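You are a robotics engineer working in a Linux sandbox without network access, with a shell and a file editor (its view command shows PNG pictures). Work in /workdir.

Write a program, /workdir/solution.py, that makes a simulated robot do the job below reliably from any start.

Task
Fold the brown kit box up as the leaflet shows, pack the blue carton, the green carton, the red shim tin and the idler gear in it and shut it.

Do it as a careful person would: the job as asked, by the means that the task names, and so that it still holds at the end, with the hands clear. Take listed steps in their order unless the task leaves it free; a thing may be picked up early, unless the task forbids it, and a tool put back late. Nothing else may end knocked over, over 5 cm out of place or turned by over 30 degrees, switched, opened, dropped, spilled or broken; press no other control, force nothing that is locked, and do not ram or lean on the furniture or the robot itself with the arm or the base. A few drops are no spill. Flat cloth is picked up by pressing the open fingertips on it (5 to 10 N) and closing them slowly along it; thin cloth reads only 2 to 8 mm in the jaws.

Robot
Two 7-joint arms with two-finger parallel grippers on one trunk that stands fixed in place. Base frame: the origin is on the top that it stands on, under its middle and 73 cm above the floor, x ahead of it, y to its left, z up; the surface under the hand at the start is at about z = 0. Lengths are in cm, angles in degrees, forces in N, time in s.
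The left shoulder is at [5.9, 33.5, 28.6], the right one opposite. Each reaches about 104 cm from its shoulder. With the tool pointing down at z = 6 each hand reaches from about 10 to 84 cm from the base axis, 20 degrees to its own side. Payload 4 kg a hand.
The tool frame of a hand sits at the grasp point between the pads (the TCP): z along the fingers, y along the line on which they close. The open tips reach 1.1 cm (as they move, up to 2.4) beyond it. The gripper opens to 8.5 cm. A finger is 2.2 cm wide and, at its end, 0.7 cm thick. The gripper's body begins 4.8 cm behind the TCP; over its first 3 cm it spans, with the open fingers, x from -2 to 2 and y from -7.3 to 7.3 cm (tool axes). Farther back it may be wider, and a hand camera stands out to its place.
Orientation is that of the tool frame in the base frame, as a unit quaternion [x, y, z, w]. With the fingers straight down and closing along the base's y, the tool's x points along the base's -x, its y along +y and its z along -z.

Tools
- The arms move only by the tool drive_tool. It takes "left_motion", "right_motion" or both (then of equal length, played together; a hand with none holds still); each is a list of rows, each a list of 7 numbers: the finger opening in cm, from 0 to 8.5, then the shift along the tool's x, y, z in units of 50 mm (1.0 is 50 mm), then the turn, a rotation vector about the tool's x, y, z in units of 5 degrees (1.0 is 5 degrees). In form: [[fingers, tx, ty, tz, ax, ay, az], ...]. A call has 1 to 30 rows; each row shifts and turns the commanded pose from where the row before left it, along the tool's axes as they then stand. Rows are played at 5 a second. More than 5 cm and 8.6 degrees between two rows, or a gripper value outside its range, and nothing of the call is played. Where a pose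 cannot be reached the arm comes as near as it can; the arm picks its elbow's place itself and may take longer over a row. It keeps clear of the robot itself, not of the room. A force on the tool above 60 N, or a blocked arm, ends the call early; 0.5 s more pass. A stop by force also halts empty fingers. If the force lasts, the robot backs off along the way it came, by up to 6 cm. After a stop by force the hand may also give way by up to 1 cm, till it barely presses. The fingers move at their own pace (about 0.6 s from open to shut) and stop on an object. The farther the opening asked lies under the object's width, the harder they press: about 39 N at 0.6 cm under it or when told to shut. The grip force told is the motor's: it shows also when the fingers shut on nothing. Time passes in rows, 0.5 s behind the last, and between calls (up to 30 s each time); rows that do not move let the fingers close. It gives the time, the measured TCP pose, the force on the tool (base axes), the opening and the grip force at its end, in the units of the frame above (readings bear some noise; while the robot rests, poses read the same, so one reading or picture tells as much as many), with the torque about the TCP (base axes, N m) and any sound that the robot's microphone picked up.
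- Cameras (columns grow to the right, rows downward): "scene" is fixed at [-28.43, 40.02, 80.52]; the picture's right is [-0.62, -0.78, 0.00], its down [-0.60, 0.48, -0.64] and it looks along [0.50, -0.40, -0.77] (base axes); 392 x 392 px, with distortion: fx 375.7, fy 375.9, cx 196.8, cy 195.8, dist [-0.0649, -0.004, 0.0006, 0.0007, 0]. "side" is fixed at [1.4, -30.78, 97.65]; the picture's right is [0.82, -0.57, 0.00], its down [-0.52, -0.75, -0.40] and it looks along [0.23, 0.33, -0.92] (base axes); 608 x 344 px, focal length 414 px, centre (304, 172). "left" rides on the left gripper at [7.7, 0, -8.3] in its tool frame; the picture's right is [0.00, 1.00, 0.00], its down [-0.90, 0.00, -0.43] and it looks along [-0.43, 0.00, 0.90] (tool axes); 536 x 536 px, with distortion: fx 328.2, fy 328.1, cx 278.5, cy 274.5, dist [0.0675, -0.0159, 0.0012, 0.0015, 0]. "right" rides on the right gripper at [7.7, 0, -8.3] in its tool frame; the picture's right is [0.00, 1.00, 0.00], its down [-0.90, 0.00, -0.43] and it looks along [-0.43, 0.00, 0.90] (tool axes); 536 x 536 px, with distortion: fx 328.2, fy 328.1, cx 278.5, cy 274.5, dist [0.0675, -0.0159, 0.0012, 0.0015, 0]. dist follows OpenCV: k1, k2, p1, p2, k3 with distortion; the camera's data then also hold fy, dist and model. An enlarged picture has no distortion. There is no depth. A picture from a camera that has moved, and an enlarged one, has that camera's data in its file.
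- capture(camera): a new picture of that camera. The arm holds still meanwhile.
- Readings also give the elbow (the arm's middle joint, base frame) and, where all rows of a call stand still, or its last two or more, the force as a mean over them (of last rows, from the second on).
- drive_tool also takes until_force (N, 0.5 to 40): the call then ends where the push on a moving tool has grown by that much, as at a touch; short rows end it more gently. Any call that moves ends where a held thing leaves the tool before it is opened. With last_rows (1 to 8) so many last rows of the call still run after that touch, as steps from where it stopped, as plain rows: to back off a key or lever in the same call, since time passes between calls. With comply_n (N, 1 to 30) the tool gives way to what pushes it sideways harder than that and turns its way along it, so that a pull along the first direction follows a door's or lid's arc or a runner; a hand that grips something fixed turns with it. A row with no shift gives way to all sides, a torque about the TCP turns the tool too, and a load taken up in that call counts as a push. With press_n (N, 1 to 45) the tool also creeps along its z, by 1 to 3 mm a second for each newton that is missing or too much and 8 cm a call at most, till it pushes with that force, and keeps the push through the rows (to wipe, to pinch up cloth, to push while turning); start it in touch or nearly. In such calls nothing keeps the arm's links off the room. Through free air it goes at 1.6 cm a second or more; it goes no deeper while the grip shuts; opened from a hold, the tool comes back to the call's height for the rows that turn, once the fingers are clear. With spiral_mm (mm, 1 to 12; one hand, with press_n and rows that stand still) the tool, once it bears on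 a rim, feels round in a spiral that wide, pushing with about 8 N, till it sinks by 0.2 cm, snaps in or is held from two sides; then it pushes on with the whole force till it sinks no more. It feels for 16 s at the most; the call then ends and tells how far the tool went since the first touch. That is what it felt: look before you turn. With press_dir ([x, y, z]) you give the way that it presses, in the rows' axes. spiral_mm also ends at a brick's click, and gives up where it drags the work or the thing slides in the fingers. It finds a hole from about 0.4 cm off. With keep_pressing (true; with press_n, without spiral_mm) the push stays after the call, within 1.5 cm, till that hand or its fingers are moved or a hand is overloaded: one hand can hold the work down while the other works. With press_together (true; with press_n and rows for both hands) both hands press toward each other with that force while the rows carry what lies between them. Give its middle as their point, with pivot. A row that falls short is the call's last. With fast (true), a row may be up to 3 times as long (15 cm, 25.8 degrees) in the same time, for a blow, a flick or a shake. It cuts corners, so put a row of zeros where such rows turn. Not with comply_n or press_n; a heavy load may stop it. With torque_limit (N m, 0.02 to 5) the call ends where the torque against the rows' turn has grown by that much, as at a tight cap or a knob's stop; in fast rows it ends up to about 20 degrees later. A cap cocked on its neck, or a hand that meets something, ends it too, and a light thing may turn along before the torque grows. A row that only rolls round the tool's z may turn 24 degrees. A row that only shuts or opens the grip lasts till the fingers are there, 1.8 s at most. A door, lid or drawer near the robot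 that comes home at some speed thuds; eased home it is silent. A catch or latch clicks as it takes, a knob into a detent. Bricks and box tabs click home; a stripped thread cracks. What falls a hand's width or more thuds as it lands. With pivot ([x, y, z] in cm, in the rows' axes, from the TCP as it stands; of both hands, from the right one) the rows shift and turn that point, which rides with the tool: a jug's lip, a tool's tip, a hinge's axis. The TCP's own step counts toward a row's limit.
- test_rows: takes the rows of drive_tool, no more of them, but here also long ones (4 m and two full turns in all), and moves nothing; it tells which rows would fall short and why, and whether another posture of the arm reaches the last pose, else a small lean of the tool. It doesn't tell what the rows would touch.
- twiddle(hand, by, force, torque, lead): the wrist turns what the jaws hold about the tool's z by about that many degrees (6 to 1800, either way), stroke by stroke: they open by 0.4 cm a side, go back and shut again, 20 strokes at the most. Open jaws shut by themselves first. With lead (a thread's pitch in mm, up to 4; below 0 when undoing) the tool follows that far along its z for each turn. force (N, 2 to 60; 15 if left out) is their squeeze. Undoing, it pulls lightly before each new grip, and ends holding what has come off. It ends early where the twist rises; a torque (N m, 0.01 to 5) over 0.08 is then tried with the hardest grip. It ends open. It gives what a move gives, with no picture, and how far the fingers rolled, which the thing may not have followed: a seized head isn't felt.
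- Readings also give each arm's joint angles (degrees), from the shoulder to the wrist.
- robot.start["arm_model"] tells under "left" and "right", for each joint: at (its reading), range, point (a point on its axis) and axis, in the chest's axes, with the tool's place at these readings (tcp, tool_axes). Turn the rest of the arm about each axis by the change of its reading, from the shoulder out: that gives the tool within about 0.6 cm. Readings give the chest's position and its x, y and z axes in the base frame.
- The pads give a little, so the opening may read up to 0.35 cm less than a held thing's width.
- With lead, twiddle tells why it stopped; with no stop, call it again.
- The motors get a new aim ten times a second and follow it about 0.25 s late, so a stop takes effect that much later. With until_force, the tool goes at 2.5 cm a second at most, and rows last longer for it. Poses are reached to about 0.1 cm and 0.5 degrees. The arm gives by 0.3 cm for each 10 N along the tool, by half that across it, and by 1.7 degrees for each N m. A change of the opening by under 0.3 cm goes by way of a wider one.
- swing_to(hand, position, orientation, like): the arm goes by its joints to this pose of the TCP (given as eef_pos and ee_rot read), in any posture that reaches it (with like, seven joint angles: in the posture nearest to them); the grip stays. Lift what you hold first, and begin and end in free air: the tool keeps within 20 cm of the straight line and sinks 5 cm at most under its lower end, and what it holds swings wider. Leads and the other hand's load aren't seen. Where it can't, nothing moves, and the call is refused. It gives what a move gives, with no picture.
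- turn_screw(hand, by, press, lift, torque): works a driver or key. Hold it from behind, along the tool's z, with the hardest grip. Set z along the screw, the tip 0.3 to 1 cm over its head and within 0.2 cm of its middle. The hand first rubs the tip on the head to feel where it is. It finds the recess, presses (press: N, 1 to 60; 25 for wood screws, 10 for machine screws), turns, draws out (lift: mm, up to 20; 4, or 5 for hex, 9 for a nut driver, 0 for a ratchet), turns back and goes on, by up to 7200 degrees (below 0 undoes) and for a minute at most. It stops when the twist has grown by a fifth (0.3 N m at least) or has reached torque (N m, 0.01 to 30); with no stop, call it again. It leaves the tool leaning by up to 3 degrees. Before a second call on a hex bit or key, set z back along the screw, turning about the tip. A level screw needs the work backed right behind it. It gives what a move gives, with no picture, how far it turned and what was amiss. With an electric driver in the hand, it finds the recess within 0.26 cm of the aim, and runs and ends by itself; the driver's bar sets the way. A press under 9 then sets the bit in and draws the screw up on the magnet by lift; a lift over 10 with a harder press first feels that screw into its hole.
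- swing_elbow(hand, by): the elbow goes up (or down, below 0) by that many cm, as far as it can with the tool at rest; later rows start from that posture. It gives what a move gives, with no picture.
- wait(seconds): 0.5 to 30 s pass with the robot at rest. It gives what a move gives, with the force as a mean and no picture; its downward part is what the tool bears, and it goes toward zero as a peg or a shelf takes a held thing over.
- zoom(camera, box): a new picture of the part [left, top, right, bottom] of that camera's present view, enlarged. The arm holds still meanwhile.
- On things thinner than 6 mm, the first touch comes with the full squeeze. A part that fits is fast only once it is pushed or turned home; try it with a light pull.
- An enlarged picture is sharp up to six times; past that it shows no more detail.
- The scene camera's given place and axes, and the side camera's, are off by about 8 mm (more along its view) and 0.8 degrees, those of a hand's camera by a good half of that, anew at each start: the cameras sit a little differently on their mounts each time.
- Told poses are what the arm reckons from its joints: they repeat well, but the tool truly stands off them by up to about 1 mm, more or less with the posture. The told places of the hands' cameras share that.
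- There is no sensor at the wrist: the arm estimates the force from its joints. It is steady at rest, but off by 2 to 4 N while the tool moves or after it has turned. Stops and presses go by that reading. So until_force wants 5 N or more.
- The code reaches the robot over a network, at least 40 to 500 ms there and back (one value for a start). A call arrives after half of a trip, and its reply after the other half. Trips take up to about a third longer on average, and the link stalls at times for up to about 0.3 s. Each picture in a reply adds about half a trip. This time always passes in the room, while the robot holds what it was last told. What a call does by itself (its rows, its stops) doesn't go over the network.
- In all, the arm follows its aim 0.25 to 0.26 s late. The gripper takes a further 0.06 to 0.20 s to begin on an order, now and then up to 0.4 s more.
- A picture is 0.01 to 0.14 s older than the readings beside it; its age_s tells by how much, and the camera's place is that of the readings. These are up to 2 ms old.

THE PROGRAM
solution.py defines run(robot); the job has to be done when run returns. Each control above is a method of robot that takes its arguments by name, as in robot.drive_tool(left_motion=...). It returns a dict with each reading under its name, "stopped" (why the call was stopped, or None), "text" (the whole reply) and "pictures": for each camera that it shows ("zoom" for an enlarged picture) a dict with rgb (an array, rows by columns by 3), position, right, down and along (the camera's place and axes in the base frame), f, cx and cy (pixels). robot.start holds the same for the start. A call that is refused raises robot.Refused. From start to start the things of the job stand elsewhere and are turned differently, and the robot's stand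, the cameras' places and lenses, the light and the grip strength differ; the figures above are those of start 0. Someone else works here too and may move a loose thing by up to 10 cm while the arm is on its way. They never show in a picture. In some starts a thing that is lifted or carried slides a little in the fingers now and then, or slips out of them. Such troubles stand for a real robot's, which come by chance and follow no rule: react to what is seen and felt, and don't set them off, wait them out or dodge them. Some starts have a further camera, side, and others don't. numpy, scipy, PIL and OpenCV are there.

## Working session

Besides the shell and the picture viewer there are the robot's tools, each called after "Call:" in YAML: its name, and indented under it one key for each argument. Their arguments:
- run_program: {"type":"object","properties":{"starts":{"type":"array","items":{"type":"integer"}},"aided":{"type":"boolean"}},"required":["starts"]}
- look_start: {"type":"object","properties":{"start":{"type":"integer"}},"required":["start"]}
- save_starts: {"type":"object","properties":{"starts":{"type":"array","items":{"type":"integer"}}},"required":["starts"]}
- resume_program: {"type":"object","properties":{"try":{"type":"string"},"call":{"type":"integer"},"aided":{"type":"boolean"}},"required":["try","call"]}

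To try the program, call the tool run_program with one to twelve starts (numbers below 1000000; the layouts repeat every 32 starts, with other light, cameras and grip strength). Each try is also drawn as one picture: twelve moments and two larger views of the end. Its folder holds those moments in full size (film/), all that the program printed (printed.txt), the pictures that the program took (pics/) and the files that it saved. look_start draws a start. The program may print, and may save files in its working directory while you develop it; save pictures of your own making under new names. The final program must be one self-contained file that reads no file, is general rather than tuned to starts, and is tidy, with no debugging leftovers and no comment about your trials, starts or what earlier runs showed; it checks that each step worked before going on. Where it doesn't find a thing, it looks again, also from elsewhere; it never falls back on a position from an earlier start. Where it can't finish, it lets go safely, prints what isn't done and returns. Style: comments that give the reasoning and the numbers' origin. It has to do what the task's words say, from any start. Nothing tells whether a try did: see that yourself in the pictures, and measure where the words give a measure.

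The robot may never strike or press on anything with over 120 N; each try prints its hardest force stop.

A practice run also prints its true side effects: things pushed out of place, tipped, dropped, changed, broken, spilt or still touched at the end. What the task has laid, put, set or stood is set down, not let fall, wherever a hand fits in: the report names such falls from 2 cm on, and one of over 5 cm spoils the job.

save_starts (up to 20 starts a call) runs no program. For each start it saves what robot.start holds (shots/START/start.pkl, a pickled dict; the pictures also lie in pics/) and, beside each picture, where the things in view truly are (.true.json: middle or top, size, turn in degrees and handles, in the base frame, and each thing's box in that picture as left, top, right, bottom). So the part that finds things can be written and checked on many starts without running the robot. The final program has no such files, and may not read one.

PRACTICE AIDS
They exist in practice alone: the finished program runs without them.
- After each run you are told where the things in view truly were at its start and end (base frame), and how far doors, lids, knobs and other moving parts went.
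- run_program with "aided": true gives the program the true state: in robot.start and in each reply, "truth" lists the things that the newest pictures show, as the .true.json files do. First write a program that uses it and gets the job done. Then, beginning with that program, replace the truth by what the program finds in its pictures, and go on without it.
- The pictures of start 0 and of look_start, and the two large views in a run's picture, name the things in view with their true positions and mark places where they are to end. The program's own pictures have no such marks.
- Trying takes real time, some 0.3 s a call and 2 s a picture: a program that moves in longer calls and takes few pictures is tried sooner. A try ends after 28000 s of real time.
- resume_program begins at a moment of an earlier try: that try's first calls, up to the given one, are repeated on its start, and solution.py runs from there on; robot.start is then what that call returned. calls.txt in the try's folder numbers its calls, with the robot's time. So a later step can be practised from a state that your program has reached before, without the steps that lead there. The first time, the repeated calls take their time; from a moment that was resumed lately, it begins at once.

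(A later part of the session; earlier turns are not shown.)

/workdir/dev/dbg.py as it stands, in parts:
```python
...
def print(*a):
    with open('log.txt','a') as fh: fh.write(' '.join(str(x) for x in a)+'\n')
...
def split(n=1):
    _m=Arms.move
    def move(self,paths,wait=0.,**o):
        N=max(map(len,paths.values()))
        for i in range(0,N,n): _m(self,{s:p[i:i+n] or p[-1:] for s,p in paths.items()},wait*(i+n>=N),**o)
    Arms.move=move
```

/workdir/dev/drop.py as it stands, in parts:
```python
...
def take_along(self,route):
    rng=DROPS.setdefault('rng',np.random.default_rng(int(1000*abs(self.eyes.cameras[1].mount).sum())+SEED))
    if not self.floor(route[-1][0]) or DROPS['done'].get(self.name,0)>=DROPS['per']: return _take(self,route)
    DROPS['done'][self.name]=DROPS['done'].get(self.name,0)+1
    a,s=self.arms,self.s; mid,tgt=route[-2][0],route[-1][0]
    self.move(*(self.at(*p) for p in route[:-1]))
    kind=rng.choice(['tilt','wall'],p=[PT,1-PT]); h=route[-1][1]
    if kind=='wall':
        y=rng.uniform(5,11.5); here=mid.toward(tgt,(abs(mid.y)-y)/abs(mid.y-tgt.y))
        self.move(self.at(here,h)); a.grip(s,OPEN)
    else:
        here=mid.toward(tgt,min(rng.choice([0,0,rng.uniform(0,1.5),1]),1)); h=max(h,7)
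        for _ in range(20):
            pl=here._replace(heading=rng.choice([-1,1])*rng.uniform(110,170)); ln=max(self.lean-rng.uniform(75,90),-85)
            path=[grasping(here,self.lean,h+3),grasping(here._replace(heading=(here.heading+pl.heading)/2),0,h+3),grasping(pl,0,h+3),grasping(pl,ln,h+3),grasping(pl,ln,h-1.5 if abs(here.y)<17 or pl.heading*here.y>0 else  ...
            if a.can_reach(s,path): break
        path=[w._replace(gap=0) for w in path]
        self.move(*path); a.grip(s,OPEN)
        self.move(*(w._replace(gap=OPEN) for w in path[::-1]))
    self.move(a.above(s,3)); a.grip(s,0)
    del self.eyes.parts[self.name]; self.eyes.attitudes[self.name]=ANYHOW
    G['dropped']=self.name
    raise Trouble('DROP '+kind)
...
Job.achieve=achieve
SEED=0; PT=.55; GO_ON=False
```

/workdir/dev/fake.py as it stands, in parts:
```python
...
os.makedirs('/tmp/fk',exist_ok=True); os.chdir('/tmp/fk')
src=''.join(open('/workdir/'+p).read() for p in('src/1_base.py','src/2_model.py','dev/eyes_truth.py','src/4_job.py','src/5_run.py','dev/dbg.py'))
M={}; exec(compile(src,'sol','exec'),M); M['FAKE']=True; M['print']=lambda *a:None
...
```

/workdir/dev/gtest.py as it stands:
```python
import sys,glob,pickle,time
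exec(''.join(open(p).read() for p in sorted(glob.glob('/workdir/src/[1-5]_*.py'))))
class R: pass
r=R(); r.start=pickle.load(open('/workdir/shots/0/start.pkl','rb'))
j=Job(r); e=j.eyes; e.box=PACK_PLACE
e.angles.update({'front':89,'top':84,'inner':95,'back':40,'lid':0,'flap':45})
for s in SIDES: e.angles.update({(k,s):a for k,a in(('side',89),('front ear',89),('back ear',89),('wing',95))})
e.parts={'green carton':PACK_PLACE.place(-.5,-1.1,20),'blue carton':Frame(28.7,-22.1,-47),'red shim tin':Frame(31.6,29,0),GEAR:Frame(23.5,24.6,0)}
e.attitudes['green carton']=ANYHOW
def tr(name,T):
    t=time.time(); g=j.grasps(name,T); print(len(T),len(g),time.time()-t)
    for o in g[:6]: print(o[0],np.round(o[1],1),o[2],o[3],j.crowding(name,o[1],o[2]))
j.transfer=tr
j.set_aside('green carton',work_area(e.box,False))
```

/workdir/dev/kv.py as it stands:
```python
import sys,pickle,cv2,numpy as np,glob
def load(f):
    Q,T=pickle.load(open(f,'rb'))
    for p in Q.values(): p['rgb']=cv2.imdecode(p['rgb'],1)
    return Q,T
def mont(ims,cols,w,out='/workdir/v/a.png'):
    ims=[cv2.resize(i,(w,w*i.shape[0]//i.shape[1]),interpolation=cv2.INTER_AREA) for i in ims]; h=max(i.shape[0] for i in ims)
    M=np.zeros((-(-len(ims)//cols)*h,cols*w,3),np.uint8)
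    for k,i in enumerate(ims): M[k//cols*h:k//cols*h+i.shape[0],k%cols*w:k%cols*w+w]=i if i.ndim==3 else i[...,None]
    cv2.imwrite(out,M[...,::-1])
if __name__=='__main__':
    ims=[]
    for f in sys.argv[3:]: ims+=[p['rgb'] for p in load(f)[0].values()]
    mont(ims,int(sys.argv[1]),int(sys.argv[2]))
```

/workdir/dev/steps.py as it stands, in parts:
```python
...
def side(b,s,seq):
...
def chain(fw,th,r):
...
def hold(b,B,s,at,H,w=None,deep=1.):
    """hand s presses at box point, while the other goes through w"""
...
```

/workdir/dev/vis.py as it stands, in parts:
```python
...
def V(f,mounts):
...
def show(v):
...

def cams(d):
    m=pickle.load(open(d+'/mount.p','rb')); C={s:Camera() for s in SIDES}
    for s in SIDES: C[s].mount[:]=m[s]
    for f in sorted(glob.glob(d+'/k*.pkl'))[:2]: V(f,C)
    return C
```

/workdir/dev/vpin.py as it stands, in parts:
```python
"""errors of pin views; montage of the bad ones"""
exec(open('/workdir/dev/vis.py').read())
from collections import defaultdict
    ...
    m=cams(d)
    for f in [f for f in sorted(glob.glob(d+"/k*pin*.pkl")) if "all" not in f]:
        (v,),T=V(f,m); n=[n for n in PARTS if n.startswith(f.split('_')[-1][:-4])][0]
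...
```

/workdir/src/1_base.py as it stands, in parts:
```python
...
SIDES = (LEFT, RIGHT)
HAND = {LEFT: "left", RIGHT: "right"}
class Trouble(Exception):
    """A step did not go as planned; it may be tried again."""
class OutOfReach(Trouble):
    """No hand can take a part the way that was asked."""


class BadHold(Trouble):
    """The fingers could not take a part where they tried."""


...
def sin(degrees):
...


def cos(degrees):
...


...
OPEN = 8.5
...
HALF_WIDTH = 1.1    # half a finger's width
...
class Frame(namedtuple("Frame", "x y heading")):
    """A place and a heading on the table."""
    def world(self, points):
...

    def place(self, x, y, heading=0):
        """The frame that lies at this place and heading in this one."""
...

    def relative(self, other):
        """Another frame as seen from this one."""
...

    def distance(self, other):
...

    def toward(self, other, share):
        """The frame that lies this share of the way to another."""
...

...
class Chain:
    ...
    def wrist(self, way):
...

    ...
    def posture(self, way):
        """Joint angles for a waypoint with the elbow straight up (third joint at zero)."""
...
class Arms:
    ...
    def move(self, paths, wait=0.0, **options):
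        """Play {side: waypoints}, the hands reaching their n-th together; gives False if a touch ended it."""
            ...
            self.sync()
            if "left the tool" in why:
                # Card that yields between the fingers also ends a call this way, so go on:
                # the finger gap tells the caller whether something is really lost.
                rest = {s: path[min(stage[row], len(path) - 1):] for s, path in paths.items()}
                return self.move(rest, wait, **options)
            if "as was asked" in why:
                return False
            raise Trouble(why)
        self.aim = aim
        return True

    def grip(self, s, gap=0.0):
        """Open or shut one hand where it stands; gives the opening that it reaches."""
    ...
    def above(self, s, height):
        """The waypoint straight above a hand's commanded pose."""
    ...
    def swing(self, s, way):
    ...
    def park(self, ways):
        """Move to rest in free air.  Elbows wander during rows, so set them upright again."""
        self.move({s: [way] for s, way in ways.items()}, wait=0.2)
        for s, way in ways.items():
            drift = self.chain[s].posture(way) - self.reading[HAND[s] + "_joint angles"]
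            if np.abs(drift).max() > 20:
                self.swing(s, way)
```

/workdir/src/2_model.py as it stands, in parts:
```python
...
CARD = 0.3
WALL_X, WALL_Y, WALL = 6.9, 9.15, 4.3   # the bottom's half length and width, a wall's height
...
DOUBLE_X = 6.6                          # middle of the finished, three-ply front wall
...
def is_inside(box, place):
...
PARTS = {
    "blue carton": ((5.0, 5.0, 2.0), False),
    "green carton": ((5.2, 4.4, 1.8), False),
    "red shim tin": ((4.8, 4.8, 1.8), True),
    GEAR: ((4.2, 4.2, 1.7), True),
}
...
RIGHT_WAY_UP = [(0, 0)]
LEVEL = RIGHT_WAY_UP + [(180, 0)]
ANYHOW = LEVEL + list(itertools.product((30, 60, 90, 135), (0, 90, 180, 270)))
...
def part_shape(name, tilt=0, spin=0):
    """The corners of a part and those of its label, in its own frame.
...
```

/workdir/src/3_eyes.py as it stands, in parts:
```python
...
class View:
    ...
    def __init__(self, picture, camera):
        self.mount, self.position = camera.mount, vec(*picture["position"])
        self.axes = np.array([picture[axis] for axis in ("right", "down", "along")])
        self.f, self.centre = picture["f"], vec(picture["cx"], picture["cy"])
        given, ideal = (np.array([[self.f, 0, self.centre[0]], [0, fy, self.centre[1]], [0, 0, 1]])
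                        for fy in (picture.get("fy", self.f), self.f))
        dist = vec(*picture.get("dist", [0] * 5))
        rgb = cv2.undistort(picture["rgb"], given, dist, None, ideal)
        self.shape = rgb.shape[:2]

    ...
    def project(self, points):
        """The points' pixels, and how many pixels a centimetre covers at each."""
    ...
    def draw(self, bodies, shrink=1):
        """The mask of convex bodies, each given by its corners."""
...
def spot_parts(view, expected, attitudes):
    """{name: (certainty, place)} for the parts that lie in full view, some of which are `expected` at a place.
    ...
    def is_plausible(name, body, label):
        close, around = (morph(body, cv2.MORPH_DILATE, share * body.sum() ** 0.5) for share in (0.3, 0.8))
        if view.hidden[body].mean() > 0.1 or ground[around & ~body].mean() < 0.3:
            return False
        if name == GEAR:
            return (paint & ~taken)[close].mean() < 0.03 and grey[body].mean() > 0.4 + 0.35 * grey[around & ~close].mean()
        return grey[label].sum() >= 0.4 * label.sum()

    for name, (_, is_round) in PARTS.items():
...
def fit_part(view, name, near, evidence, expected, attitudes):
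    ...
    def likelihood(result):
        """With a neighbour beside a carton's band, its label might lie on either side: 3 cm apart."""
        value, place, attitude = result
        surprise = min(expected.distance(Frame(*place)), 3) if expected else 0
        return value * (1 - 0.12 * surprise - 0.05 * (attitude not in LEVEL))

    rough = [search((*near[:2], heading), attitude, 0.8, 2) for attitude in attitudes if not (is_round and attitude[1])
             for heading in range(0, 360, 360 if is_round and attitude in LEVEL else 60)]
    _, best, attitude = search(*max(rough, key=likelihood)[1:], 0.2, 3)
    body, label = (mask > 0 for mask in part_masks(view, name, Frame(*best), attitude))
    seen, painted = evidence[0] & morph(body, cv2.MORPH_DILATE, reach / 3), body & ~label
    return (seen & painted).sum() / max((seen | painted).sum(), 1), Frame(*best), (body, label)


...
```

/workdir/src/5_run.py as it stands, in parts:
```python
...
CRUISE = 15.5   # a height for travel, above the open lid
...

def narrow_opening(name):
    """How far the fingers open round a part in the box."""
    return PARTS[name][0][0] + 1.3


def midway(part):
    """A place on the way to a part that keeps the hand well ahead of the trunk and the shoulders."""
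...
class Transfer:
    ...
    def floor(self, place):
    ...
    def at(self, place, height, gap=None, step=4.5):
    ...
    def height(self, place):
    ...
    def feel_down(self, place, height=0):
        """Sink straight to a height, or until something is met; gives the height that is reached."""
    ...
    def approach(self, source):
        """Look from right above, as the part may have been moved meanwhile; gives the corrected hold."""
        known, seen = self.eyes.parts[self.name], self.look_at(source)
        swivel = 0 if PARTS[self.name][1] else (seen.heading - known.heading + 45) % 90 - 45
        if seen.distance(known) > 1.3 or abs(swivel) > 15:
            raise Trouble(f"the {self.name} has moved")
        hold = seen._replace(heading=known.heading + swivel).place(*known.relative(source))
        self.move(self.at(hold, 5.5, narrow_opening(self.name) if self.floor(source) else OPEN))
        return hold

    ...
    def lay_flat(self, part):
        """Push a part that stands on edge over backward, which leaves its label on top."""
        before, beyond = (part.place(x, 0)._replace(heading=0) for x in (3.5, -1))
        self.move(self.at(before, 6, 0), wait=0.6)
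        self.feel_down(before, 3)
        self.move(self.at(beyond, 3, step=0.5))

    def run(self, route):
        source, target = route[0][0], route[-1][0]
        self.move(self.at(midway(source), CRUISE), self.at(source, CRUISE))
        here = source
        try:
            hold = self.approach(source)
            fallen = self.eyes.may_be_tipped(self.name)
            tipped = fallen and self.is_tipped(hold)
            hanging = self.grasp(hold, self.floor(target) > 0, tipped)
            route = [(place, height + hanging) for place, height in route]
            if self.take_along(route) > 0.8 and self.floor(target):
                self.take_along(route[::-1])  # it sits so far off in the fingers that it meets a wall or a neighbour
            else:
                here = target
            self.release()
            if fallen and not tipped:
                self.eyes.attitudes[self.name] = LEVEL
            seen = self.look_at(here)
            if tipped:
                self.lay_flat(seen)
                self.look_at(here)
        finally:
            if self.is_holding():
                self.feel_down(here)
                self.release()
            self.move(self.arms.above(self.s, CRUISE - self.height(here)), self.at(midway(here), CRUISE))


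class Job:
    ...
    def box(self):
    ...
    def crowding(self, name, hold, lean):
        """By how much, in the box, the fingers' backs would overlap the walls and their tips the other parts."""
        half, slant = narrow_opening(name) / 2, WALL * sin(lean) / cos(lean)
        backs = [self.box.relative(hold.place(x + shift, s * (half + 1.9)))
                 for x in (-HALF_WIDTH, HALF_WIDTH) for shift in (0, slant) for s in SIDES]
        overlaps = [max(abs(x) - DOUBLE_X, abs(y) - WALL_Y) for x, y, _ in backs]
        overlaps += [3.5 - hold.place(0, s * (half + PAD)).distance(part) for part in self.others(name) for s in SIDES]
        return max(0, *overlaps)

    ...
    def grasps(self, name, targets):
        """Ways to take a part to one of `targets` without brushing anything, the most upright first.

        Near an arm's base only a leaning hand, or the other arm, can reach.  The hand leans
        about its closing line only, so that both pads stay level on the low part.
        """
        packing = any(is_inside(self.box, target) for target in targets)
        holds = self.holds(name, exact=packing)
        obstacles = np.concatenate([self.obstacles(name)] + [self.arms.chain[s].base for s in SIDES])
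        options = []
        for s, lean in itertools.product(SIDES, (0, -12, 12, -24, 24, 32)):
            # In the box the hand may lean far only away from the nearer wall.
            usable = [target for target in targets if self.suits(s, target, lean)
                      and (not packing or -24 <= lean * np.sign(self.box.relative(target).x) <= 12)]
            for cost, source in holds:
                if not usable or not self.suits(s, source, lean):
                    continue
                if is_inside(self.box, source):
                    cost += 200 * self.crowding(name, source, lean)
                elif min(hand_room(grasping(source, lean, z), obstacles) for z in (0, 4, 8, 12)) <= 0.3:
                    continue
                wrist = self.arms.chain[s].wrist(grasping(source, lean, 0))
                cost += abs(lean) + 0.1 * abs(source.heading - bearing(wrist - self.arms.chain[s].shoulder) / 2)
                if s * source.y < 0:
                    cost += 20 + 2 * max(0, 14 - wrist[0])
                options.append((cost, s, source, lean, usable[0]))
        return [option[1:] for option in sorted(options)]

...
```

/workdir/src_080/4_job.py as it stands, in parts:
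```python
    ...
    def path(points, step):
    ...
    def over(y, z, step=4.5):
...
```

View /workdir/v/a.png

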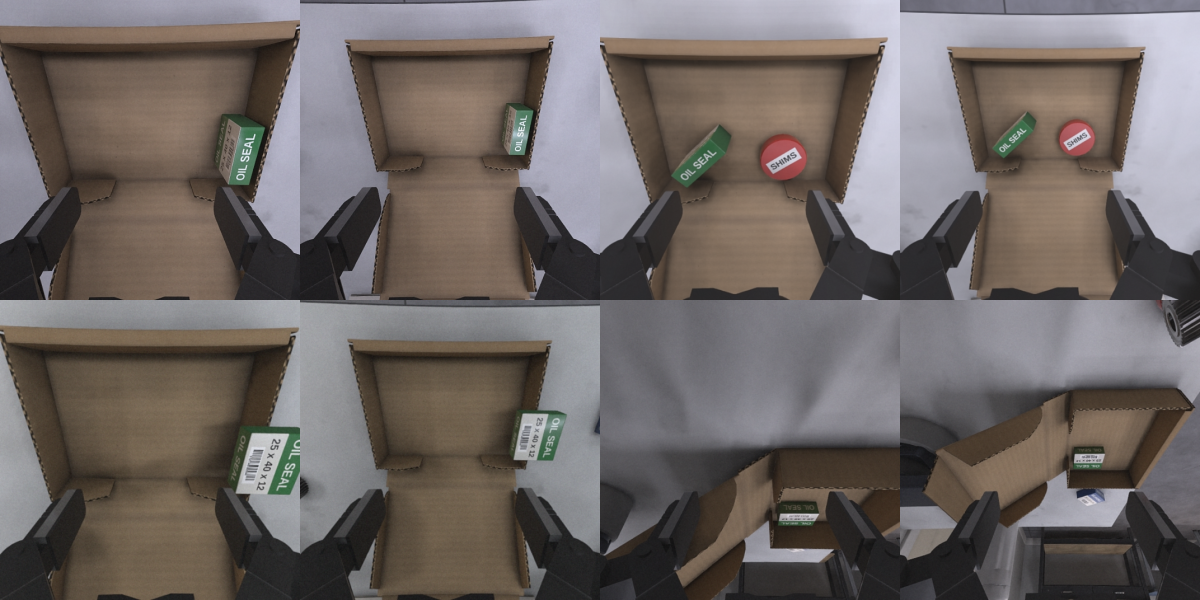

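```bash
cd /workdir && tail -12 runs/082_start41/v.txt | cut -c1-120; tail -5 runs/082_start34/v.txt | cut -c1-120; for s in 38 39 40 43 44; do ./lgd 082 $s 110 60 | grep -v "LOWQ" | grep -E "^==|^T|\? err" | sed 's/ \[[a-z]\[.*//; s/[a-z] e[0-9.]*\(\[[-0-9.,]*\]\)\? //g' | tr '\n' ';' | cut -c1-1100; echo; done
```

```text
#364 transfer r[1.6,-18.2,15.6]F[0,-2,-0] [0.2,0.1,0.3] 
#372 transfer l[15.4,42,19]F[0,-2,1]g8.51 r[15.6,-42.1,18.6]F[2,-0,0]g8.51 [0.1,0.1,0.2] 
#374 transfer r[2.1,-5.1,16]F[-1,-2,-3]g8.51 [0.1,0.1,0.2] 
#375 transfer r[2.1,-5.2,8.4]F[-2,-1,-4]g8.51 [0.1,0.1,0.2] 
#376 transfer r[-2.4,0,7.7]F[-0,-1,-1]g8.51 [0.1,0.1,0.2] 
#378 transfer r[2.4,-5.7,6]F[0,-1,-4]g6.61 [0.1,0.1,0.2] 
#379 transfer r[2.4,-5.7,2.6]F[-1,-0,-0]g6.61 [0.1,0.1,0.2] 
#380 transfer r[2.4,-5.7,2.7]F[-2,-0,0] [0.1,0.1,0.2] 
#381 transfer r[2.4,-5.7,2.7]F[-2,-0,0]g6.57 [0.1,0.1,0.2] 
#382 transfer r[2.4,-5.5,1.5]F[-2,-2,5]g6.54 [0.1,0.1,0.2] 
#383 transfer r[2.4,-5.6,4.4]F[0,-2,-1]g6.54 [0.1,0.1,0.2] 
#384 transfer r[1.5,-5.2,15.8]F[3,-0,-0]g6.5 [0.1,0.1,0.2] 
#155 transfer l[15.1,42.1,18.7]F[1,-2,-2]g8.46 r[15.9,-42,18.6]F[-4,-1,-2]g8.5 [0.1,-0.3,0.4] 
#157 transfer r[-27,-17.8,16]F[-1,1,2]g8.5 [0.1,-0.3,0.4] 
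#158 transfer r[-27.1,-17.8,5.5]F[-2,-0,1]g8.5 [0.1,-0.3,0.4] 
#159 transfer r[-27,-17.7,5.5]F[-2,-0,1]g8.5 [0.1,-0.3,0.4] 
#161 transfer r[1.6,-17.4,15.9]F[-2,0,-0]g8.5 [0.1,-0.3,0.4] 
== 38;T idler gear: DROP tilt;tr <i[-4.6,-5.6,1.2] tilt0 ? err0.4>;T idler gear: the idler gear is not squarely in the fingers;tip,tr <i[-4.6,-5.7,1.2] tilt0 ? err0.7> [29.1,-0.7,-3] back=38;T idler gear: not round;tip,tr <i[-4.6,-5.6,1.2] tilt0 ? err0.7> [29.2,-1,-4] ;T idler gear: not round;tip,tr <i[-4.4,-5.5,1.2] tilt0 ? err0.6> [29.7,-1.6,-8] be-=87;T idler gear: not round;tip,tr <i[-4.5,-5.4,1.2] tilt0 ? err0.8> [29.6,-1.6,-7] s-=92;T idler gear: not round;tip,tr <i[-4.5,-5.3,1.2] tilt0 ? err0.8> [29.5,-1.7,-7] ;T red shim tin: DROP tilt;tr <r[-0.1,17.7,0.9] tilt0 ? err0.3>;T green carton: DROP tilt;tr <g[5.1,-14.5,7.1] tilt80 ? err2.3>;T blue carton: DROP tilt;tr <b[3.2,3.4,2.8] tilt90 ? err1.2>;tip,lay_flat,tr <b[-4.3,-20.7,1] tilt0 ? err0.2> [29.3,-1.7,-7] ;The box is folded, packed and shut.;

== 39;T green carton: DROP wall;tr <g[-2.6,-5.1,1.2] tilt0 ? err0.6>;T idler gear: DROP tilt;tr <i[5.3,12.5,0.9] tilt180 ? err0.2>;T red shim tin: DROP tilt;tr <r[6.3,19.6,0.9] tilt180 ? err0.3>;T blue carton: DROP wall;tr <b[3.4,-12.8,2.5] tilt90 ? err0.5>;tip,lay_flat,tr <b[-1.5,21.9,2.5] tilt90 ? err0.0>;tip,lay_flat,tr <b[-1,-22.2,2.5] tilt90 ? err0.1>;tip,lay_flat,tr <b[-1.9,21.6,2.5] tilt90 ? err1.3>;tip,lay_flat,tr <b[-8.4,21.9,1] tilt180 ? err0.1>;The box is folded, packed and shut.;

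== 40;T red shim tin: DROP tilt;tr <r[-0,21,0.9] tilt0 ? err0.3>;T idler gear: DROP wall;tr <i[-0.2,4.9,1.2] tilt180 ? err0.3>;T blue carton: DROP tilt;tr <b[5.1,-16.7,1] tilt180 ? err0.2>;T green carton: DROP wall;tr <g[1.7,-5.8,4.2] tilt26 ? err1.4>;T green carton: not round;tip,tr r MISS <g[2.1,-4.7,3.2] tilt0 ? err2.8>;T green carton: the green carton has moved;tr <g[2.1,-4.7,3.2] tilt0 ? err0.7>;The box is folded, packed and shut.;

== 43;T idler gear: DROP tilt;tr <i[0.9,5,1.2] tilt180 ? err0.3>;T green carton: DROP wall;tr <g[0.5,-6.1,2.1] tilt26 ? err1.4>;T green carton: not round;tip,tr <g[1.5,-6.2,1.2] tilt0 ? err1.1>;T red shim tin: DROP wall;tr <r[2.2,5.9,1.2] tilt0 ? err0.6>;T red shim tin: not round;tip,tr <r[2.1,5.9,1.2] tilt0 ? err0.2>;T red shim tin: not round;tip,tr <r[2.1,5.9,1.2] tilt0 ? err0.2>;T red shim tin: the red shim tin slipped out;tip,tr <r[-10.1,-22.2,0.9] tilt0 ? err0.1>;T blue carton: DROP wall;tr <b[-0.3,-28.6,1] tilt0 ? err0.2>;The box is folded, packed and shut.;

== 44;T idler gear: DROP wall;tr <i[0,7,2.3] tilt90 ? err0.6>;T idler gear: not round;tip,tr <i[0.6,7,2.3] tilt90 ? err0.6> [28.8,-0.8,0] ;tip,lay_flat,tr <i[-4.2,-21.3,0.9] tilt0 ? err0.2>;T green carton: DROP tilt;tr <g[2.9,-17.1,6.8] tilt78 ? err3.7>;T red shim tin: DROP tilt;tr <r[4.9,19.2,2.3] tilt87 ? err0.3>;tip,lay_flat,tr <r[-7.7,-24.7,0.9] tilt0 ? err0.0>;T blue carton: DROP tilt;tr <b[3.2,2.8,2.8] tilt90 ? err1.1>;The box is folded, packed and shut.;
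```

```bash
cd /workdir && python3 - <<'E'
def edit(p,*pairs):
    s=open(p).read()
    for a,b in pairs:
        assert s.count(a)==1,(s.count(a),a)
        s=s.replace(a,b)
    open(p,'w').write(s)
open('dev/ed.py','w').write('''def edit(p,*pairs):
    s=open(p).read()
    for a,b in pairs:
        assert s.count(a)==1,(s.count(a),a)
        s=s.replace(a,b)
    open(p,'w').write(s)
''')
edit('src/3_eyes.py',('''        return grey[label].sum() >= 0.4 * label.sum()
''','''        # On edge, a label lies in the shade and takes on the card's tint.
        return attitudes[name] == ANYHOW or grey[label].sum() >= 0.4 * label.sum()
'''))
E
cat > dev/vany.py <<'E'
"""errors of pin views with a chosen attitude set: vany.py GLOB ANY|UP [name]"""
exec(open('/workdir/dev/vis.py').read())
from collections import defaultdict
from multiprocessing import Pool
cv2.setNumThreads(1)
_f=fit_part; last={}
def fit_part(view,name,near,ev,*a):
    r=_f(view,name,near,ev,*a); last.setdefault(name,[]).append((r,ev[0])); return r
def one(d):
    m=cams(d); R=[]; done=set(); np.random.seed(0)
    for f in sorted(glob.glob(d+"/k*pin*.pkl")):
        Q,T=pickle.load(open(f,'rb'))
        if not T: continue
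        tag=f.split('_')[-1][:-4]; box=Frame(*T[0]); pos=list(Q.values())[0]['position']
        for n in PARTS:
            if n not in T[2] or (len(sys.argv)>3 and not n.startswith(sys.argv[3])): continue
            p=Frame(*T[2][n]); inb=bool(is_inside(box,p)); tilt=T[3][n]['tilt'] if len(T)>3 else 0
            if not(n.startswith(tag) or (tag=='all' and inb)) or np.hypot(pos[0]-p.x,pos[1]-p.y)>20: continue
            key=(n,round(p.x),round(p.y),round(pos[0]/3),round(pos[1]/3),round(pos[2]/3))
            if key in done or (sys.argv[2]=='UP' and tilt>10): continue
            done.add(key); (v,),_=V(f,m); v.position[2]-=.3*inb; last.clear()
            if v.hidden[v.draw([p.world(part_shape(n)[0])])>0].mean()>.1: continue
            A=dict.fromkeys(PARTS,LEVEL if len(T)>3 else RIGHT_WAY_UP); A[n]=ANYHOW if sys.argv[2]=='ANY' else RIGHT_WAY_UP
            F=spot_parts(v,{n:Frame(p.x+np.random.randn()*.4,p.y+np.random.randn()*.4,0)},A); e=F[n][1].distance(p) if n in F else 9
            im=None
            if e>float(os.environ.get('E',.55)):
                im=show(v); u=v.project((p.x,p.y,1))[0][0]; q=0
                if n in last:
                    (q,g,(b,l)),c=max(last[n],key=lambda r:r[0][0])
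                    for k,col in((c,(255,0,0)),(b,(0,255,0))):
                        for c_ in cv2.findContours(np.uint8(k),cv2.RETR_LIST,cv2.CHAIN_APPROX_NONE)[0]: cv2.polylines(im,[c_],True,col,1)
                im=cv2.getRectSubPix(im,(200,200),tuple(map(float,u.clip(0,535)))); cv2.putText(im,f'{d[-3:]} {os.path.basename(f)[1:4]} e{e:.1f} q{q:.2f} t{tilt}',(2,12),0,.4,(255,255,0))
            R.append(((n,inb,'tipped' if 10<tilt<170 else 'level'),e,F[n][0] if n in F else 0,im))
    return R
R=defaultdict(list); ims=[]
with Pool(2) as P:
    for r in P.map(one,sorted(os.path.dirname(p) for p in glob.glob(sys.argv[1]+"/mount.p")),1):
        for k,e,q,im in r: R[k].append((e,q)); ims+=[im]*(im is not None)
for k,r in sorted(R.items()):
    r=np.array(r); ok=r[:,0]<9
    print(k,len(r),'miss',(~ok).sum(),*(('mean',r[ok].mean(0),'max e',r[ok,0].max().round(2),'min q',r[ok,1].min().round(2)) if ok.any() else ()))
print(len(ims))
if ims: mont(ims[:24],6,200)
E
time python3 dev/vany.py 'runs/082*' ANY 2>&1 | grep -v Warn | tail -20
```

```text
('blue carton', False, 'level') 22 miss 0 mean [0.18 0.95] max e 0.33 min q 0.87
('blue carton', False, 'tipped') 12 miss 0 mean [0.13 0.96] max e 0.3 min q 0.91
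('blue carton', True, 'level') 10 miss 0 mean [0.15 0.93] max e 0.23 min q 0.74
('blue carton', True, 'tipped') 2 miss 0 mean [0.22 0.85] max e 0.27 min q 0.84
('green carton', False, 'level') 28 miss 1 mean [0.34 0.95] max e 2.46 min q 0.75
('green carton', False, 'tipped') 3 miss 0 mean [1.88 0.87] max e 3.83 min q 0.77
('green carton', True, 'level') 18 miss 0 mean [0.24 0.87] max e 0.75 min q 0.67
('green carton', True, 'tipped') 7 miss 1 mean [0.75 0.79] max e 1.64 min q 0.66
('idler gear', False, 'level') 17 miss 0 mean [0.33 0.93] max e 0.92 min q 0.88
('idler gear', False, 'tipped') 1 miss 0 mean [0.11 0.96] max e 0.11 min q 0.96
('idler gear', True, 'level') 25 miss 0 mean [0.32 0.89] max e 0.73 min q 0.77
('idler gear', True, 'tipped') 2 miss 0 mean [0.21 0.83] max e 0.37 min q 0.8
('red shim tin', False, 'level') 29 miss 0 mean [0.17 0.95] max e 0.32 min q 0.93
('red shim tin', False, 'tipped') 2 miss 0 mean [0.03 0.91] max e 0.05 min q 0.89
('red shim tin', True, 'level') 18 miss 1 mean [0.2  0.96] max e 0.37 min q 0.93
19
real	1m4.447s
user	2m1.568s
sys	0m0.343s
```

View /workdir/v/a.png

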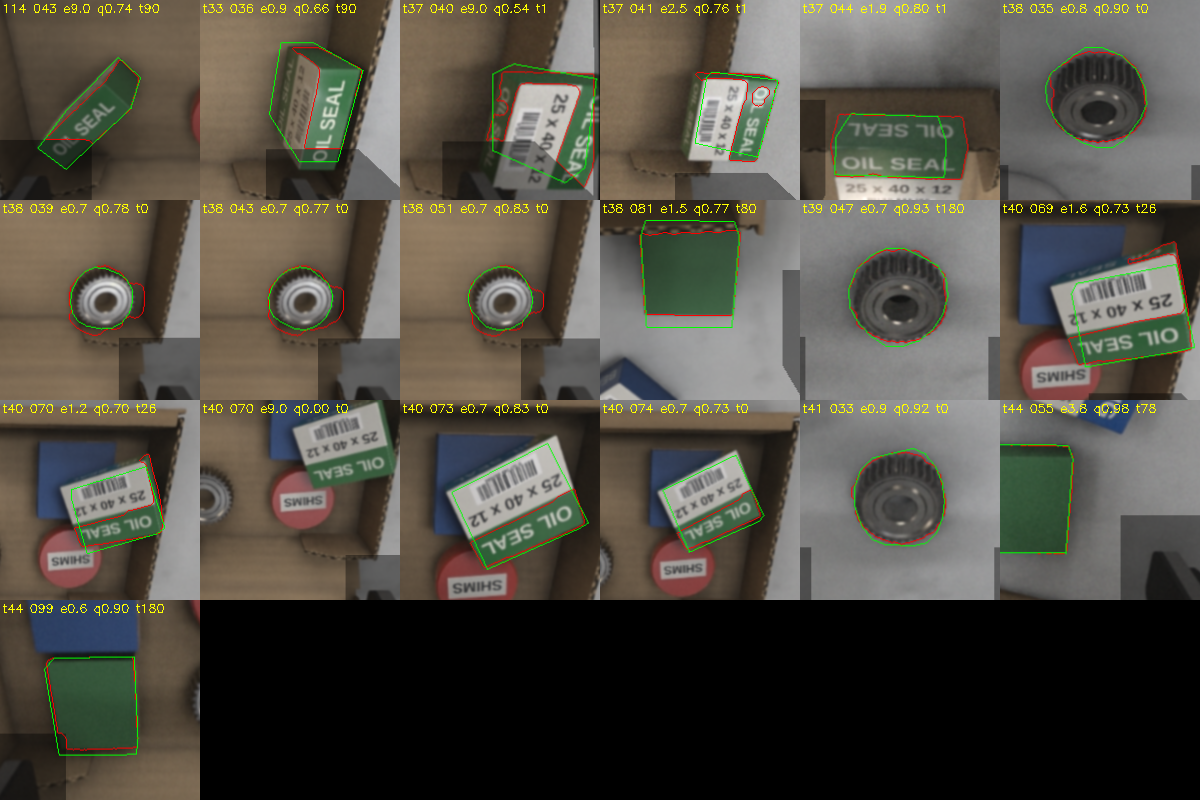

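```bash
cd /workdir && sed -i 's/0.12 \* surprise - 0.05 \* (attitude not in LEVEL)/0.12 * surprise - 0.1 * (attitude not in LEVEL)/' src/3_eyes.py && python3 dev/vany.py 'runs/082*' ANY 2>&1 | grep -E "tipped|gear"; cat > dev/vfar.py <<'E'
"""false and missed sightings in far views: vfar.py GLOB ANY|UP stride"""
exec(open('/workdir/dev/vis.py').read())
from multiprocessing import Pool
from collections import Counter
cv2.setNumThreads(1)
def one(d):
    m=cams(d); R=[]
    for f in sorted(glob.glob(d+"/k*look*.pkl"))[::int(sys.argv[3])]:
        (v,),T=V(f,m)
        if not T: continue
        A=dict.fromkeys(PARTS,RIGHT_WAY_UP)
        for n in PARTS:
            if n[0] in sys.argv[2]: A[n]=ANYHOW
        for n,(q,p) in spot_parts(v,{},A).items():
            if n not in T[2]: continue
            e=p.distance(Frame(*T[2][n])); im=None; u,sc=v.project((p.x,p.y,1))
            if e>4:
                im=cv2.getRectSubPix(show(v),(130,130),tuple(map(float,u[0].clip(0,535)))); cv2.putText(im,f'{d[-2:]} {n[0]} q{q:.2f} s{sc[0]:.0f}',(2,12),0,.4,(255,255,0)); cv2.putText(im,f'{p.x:.0f},{p.y:.0f}',(2,125),0,.4,(255,255,0))
            R.append((n,e>4,im))
    return R
C=Counter(); ims=[]
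with Pool(2) as P:
    for r in P.map(one,sorted(os.path.dirname(p) for p in glob.glob(sys.argv[1]+"/mount.p")),1):
        for n,bad,im in r: C[n,bool(bad)]+=1; ims+=[im]*(im is not None)
print(sorted(C.items()))
if ims: mont(ims[::len(ims)//27+1],9,130)
E
time python3 dev/vfar.py 'runs/082*' ir 3 2>&1 | tail -3
```

```text
('blue carton', False, 'tipped') 12 miss 0 mean [0.13 0.96] max e 0.3 min q 0.91
('blue carton', True, 'tipped') 2 miss 0 mean [0.22 0.85] max e 0.27 min q 0.84
('green carton', False, 'tipped') 3 miss 0 mean [1.88 0.87] max e 3.83 min q 0.77
('green carton', True, 'tipped') 7 miss 1 mean [0.75 0.79] max e 1.64 min q 0.66
('idler gear', False, 'level') 17 miss 0 mean [0.17 0.92] max e 0.44 min q 0.88
('idler gear', False, 'tipped') 1 miss 0 mean [0.11 0.96] max e 0.11 min q 0.96
('idler gear', True, 'level') 25 miss 0 mean [0.28 0.89] max e 0.67 min q 0.81
('idler gear', True, 'tipped') 2 miss 0 mean [0.21 0.83] max e 0.37 min q 0.8
('red shim tin', False, 'tipped') 2 miss 0 mean [0.03 0.91] max e 0.05 min q 0.89
[(('blue carton', False), 75), (('green carton', False), 81), (('green carton', True), 3), (('idler gear', False), 104), (('idler gear', True), 5), (('red shim tin', False), 86)]
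real	0m35.508s
user	1m5.759s
sys	0m0.236s
```

View /workdir/v/a.png

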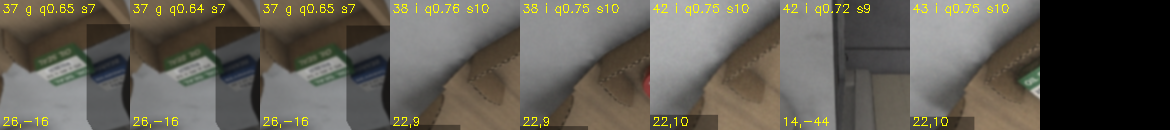

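```bash
cd /workdir && python3 - <<'E'
import sys; sys.path.insert(0,'dev')
from ed import edit
edit('src/3_eyes.py',('''    return (seen & painted).sum() / max((seen | painted).sum(), 1), Frame(*best), (body, label)
''','''    # Among so many tipped attitudes, one fits almost any patch fairly well.
    certainty = (seen & painted).sum() / max((seen | painted).sum(), 1) - 0.05 * (attitude not in LEVEL)
    return certainty, Frame(*best), (body, label)
'''))
edit('src/1_base.py',('''        self.move({s: [way] for s, way in ways.items()}, wait=0.2)
        for s, way in ways.items():
            drift = self.chain[s].posture(way) - self.reading[HAND[s] + "_joint angles"]
            if np.abs(drift).max() > 20:
                self.swing(s, way)
''','''        with suppress(OutOfReach):  # a wrist that is wound up to its stop is unwound by the swing
            self.move({s: [way] for s, way in ways.items()}, wait=0.2)
        for s, way in ways.items():
            drift = self.chain[s].posture(way) - self.reading[HAND[s] + "_joint angles"]
            if np.abs(drift).max() > 20 or np.linalg.norm(self.aim[s].p - way.p) > 1:
                self.swing(s, way)
'''),
('''            raise Trouble(why)
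''','''            raise Trouble(why) if reply["stopped"] else OutOfReach(why)
'''),
('''    """No hand can take a part the way that was asked."""''','''    """An arm cannot get where it should."""'''))
edit('src/5_run.py',('''def narrow_opening(name):
    """How far the fingers open round a part in the box."""
    return PARTS[name][0][0] + 1.3
''','''def narrow_opening(name, part, hold):
    """How far the fingers open round a part in the box: 0.6 cm beyond it on either side."""
    (length, _, _), is_round = PARTS[name]
    askew = 0 if is_round else hold.heading - part.heading
    return min(length * (abs(cos(askew)) + abs(sin(askew))) + 1.2, OPEN)
'''),
('''narrow_opening(self.name) if self.floor(source) else OPEN))''','''narrow_opening(self.name, known, source) if self.floor(source) else OPEN))'''),
('''        half, slant = narrow_opening(name) / 2, WALL * sin(lean) / cos(lean)
        backs = [self.box.relative(hold.place(x + shift, s * (half + 1.9)))
                 for x in (-HALF_WIDTH, HALF_WIDTH) for shift in (0, slant) for s in SIDES]
        overlaps = [max(abs(x) - DOUBLE_X, abs(y) - WALL_Y) for x, y, _ in backs]
''','''        half, slant = narrow_opening(name, self.eyes.parts[name], hold) / 2, WALL * sin(lean) / cos(lean)
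        backs = [self.box.relative(hold.place(x + shift, s * (half + 1.7)))  # so thick at the walls' height
                 for x in (-HALF_WIDTH, HALF_WIDTH) for shift in (0, slant) for s in SIDES]
        overlaps = [max(abs(x) - DOUBLE_X + CARD, abs(y) - WALL_Y) for x, y, _ in backs]
'''),
('''        """Push a part that stands on edge over backward, which leaves its label on top."""
        before, beyond = (part.place(x, 0)._replace(heading=0) for x in (3.5, -1))
        self.move(self.at(before, 6, 0), wait=0.6)
        self.feel_down(before, 3)
        self.move(self.at(beyond, 3, step=0.5))
''','''        """Push a part that stands on edge over.  The push rises, or the finger's friction would keep it upright."""
        before, beyond = (part.place(x, 0)._replace(heading=0) for x in (4, -0.5))
        self.move(self.at(before, 6, 0), wait=0.6)
        self.feel_down(before, 1.2)
        self.move(self.at(beyond, 4.3, step=0.5))
'''),
('''            self.move(self.arms.above(self.s, CRUISE - self.height(here)), self.at(midway(here), CRUISE))
''','''            # Back the way it came, which also unwinds the wrist.
            self.move(self.arms.above(self.s, CRUISE - self.height(here)), self.at(midway(here), CRUISE),
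                      self.at(midway(here)._replace(heading=0), CRUISE))
'''),
('''                    cost += 20 + 2 * max(0, 14 - wrist[0])
                options.append((cost, s, source, lean, usable[0]))
''','''                    cost += 20 + 2 * max(0, 14 - wrist[0])
                options.append((cost + source.distance(usable[0]) / 2, s, source, lean, usable[0]))
'''))
E
./mk dev/drop.py; python3 dev/gtest.py; grep -n "suppress(OutOfReach)" -A3 src/5_run.py
```

```text
22 608 0.22298240661621094
-1 [30.  -1.1 20. ] 12 Frame(x=26, y=-34, heading=0) 0
-1 [30.  -1.1 20. ] 24 Frame(x=18, y=-22, heading=0) 0
-1 [ 30.   -1.1 110. ] 12 Frame(x=26, y=-34, heading=0) 0
-1 [ 30.   -1.1 -70. ] 12 Frame(x=26, y=-34, heading=0) 0
-1 [ 30.   -1.1 110. ] 24 Frame(x=18, y=-22, heading=0) 0
-1 [30.  -1.1 20. ] 32 Frame(x=18, y=-22, heading=0) 0
371:            with suppress(OutOfReach):
372-                if not self.eyes.may_be_tipped(name):
373-                    return self.transfer(name, [self.box.place(*spot) for spot in self.free_spots(self.others(name))])
374:            with suppress(OutOfReach):
375-                return self.set_aside(name, work_area(self.box, flat=False))
376-            # Then the open lid hangs over it, so turn that to the other side.
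377-            return carry(self.arms, self.box, PACK_PLACE.place(0, 0, 35 * np.sign(self.eyes.parts[name].y)))
```

```bash
cd /workdir && python3 - <<'E'
import sys; sys.path.insert(0,'dev')
from ed import edit
edit('src/1_base.py',('''class BadHold(''','''class NoGrasp(Trouble):
    """No hand can take a part the way that was asked."""


class BadHold('''))
s=open('src/5_run.py').read().replace('OutOfReach','NoGrasp'); open('src/5_run.py','w').write(s)
edit('dev/drop.py',('''        y=rng.uniform(5,11.5); here=mid.toward(tgt,(abs(mid.y)-y)/abs(mid.y-tgt.y))
        self.move(self.at(here,h)); a.grip(s,OPEN)
''','''        y=rng.uniform(7,14); here=mid.toward(tgt,np.clip((abs(mid.y)-y)/abs(mid.y-tgt.y),0,1))
        on=here.toward(tgt,min(1,3.5/here.distance(tgt)))
        self.move(self.at(here,h),self.at(on,h,OPEN),self.at(tgt,h,OPEN),wait=.4)
'''),('SEED=0; PT=.55','SEED=1; PT=.25'))
E
./mk dev/drop.py; grep -c NoGrasp solution.py
```

```text
4
```

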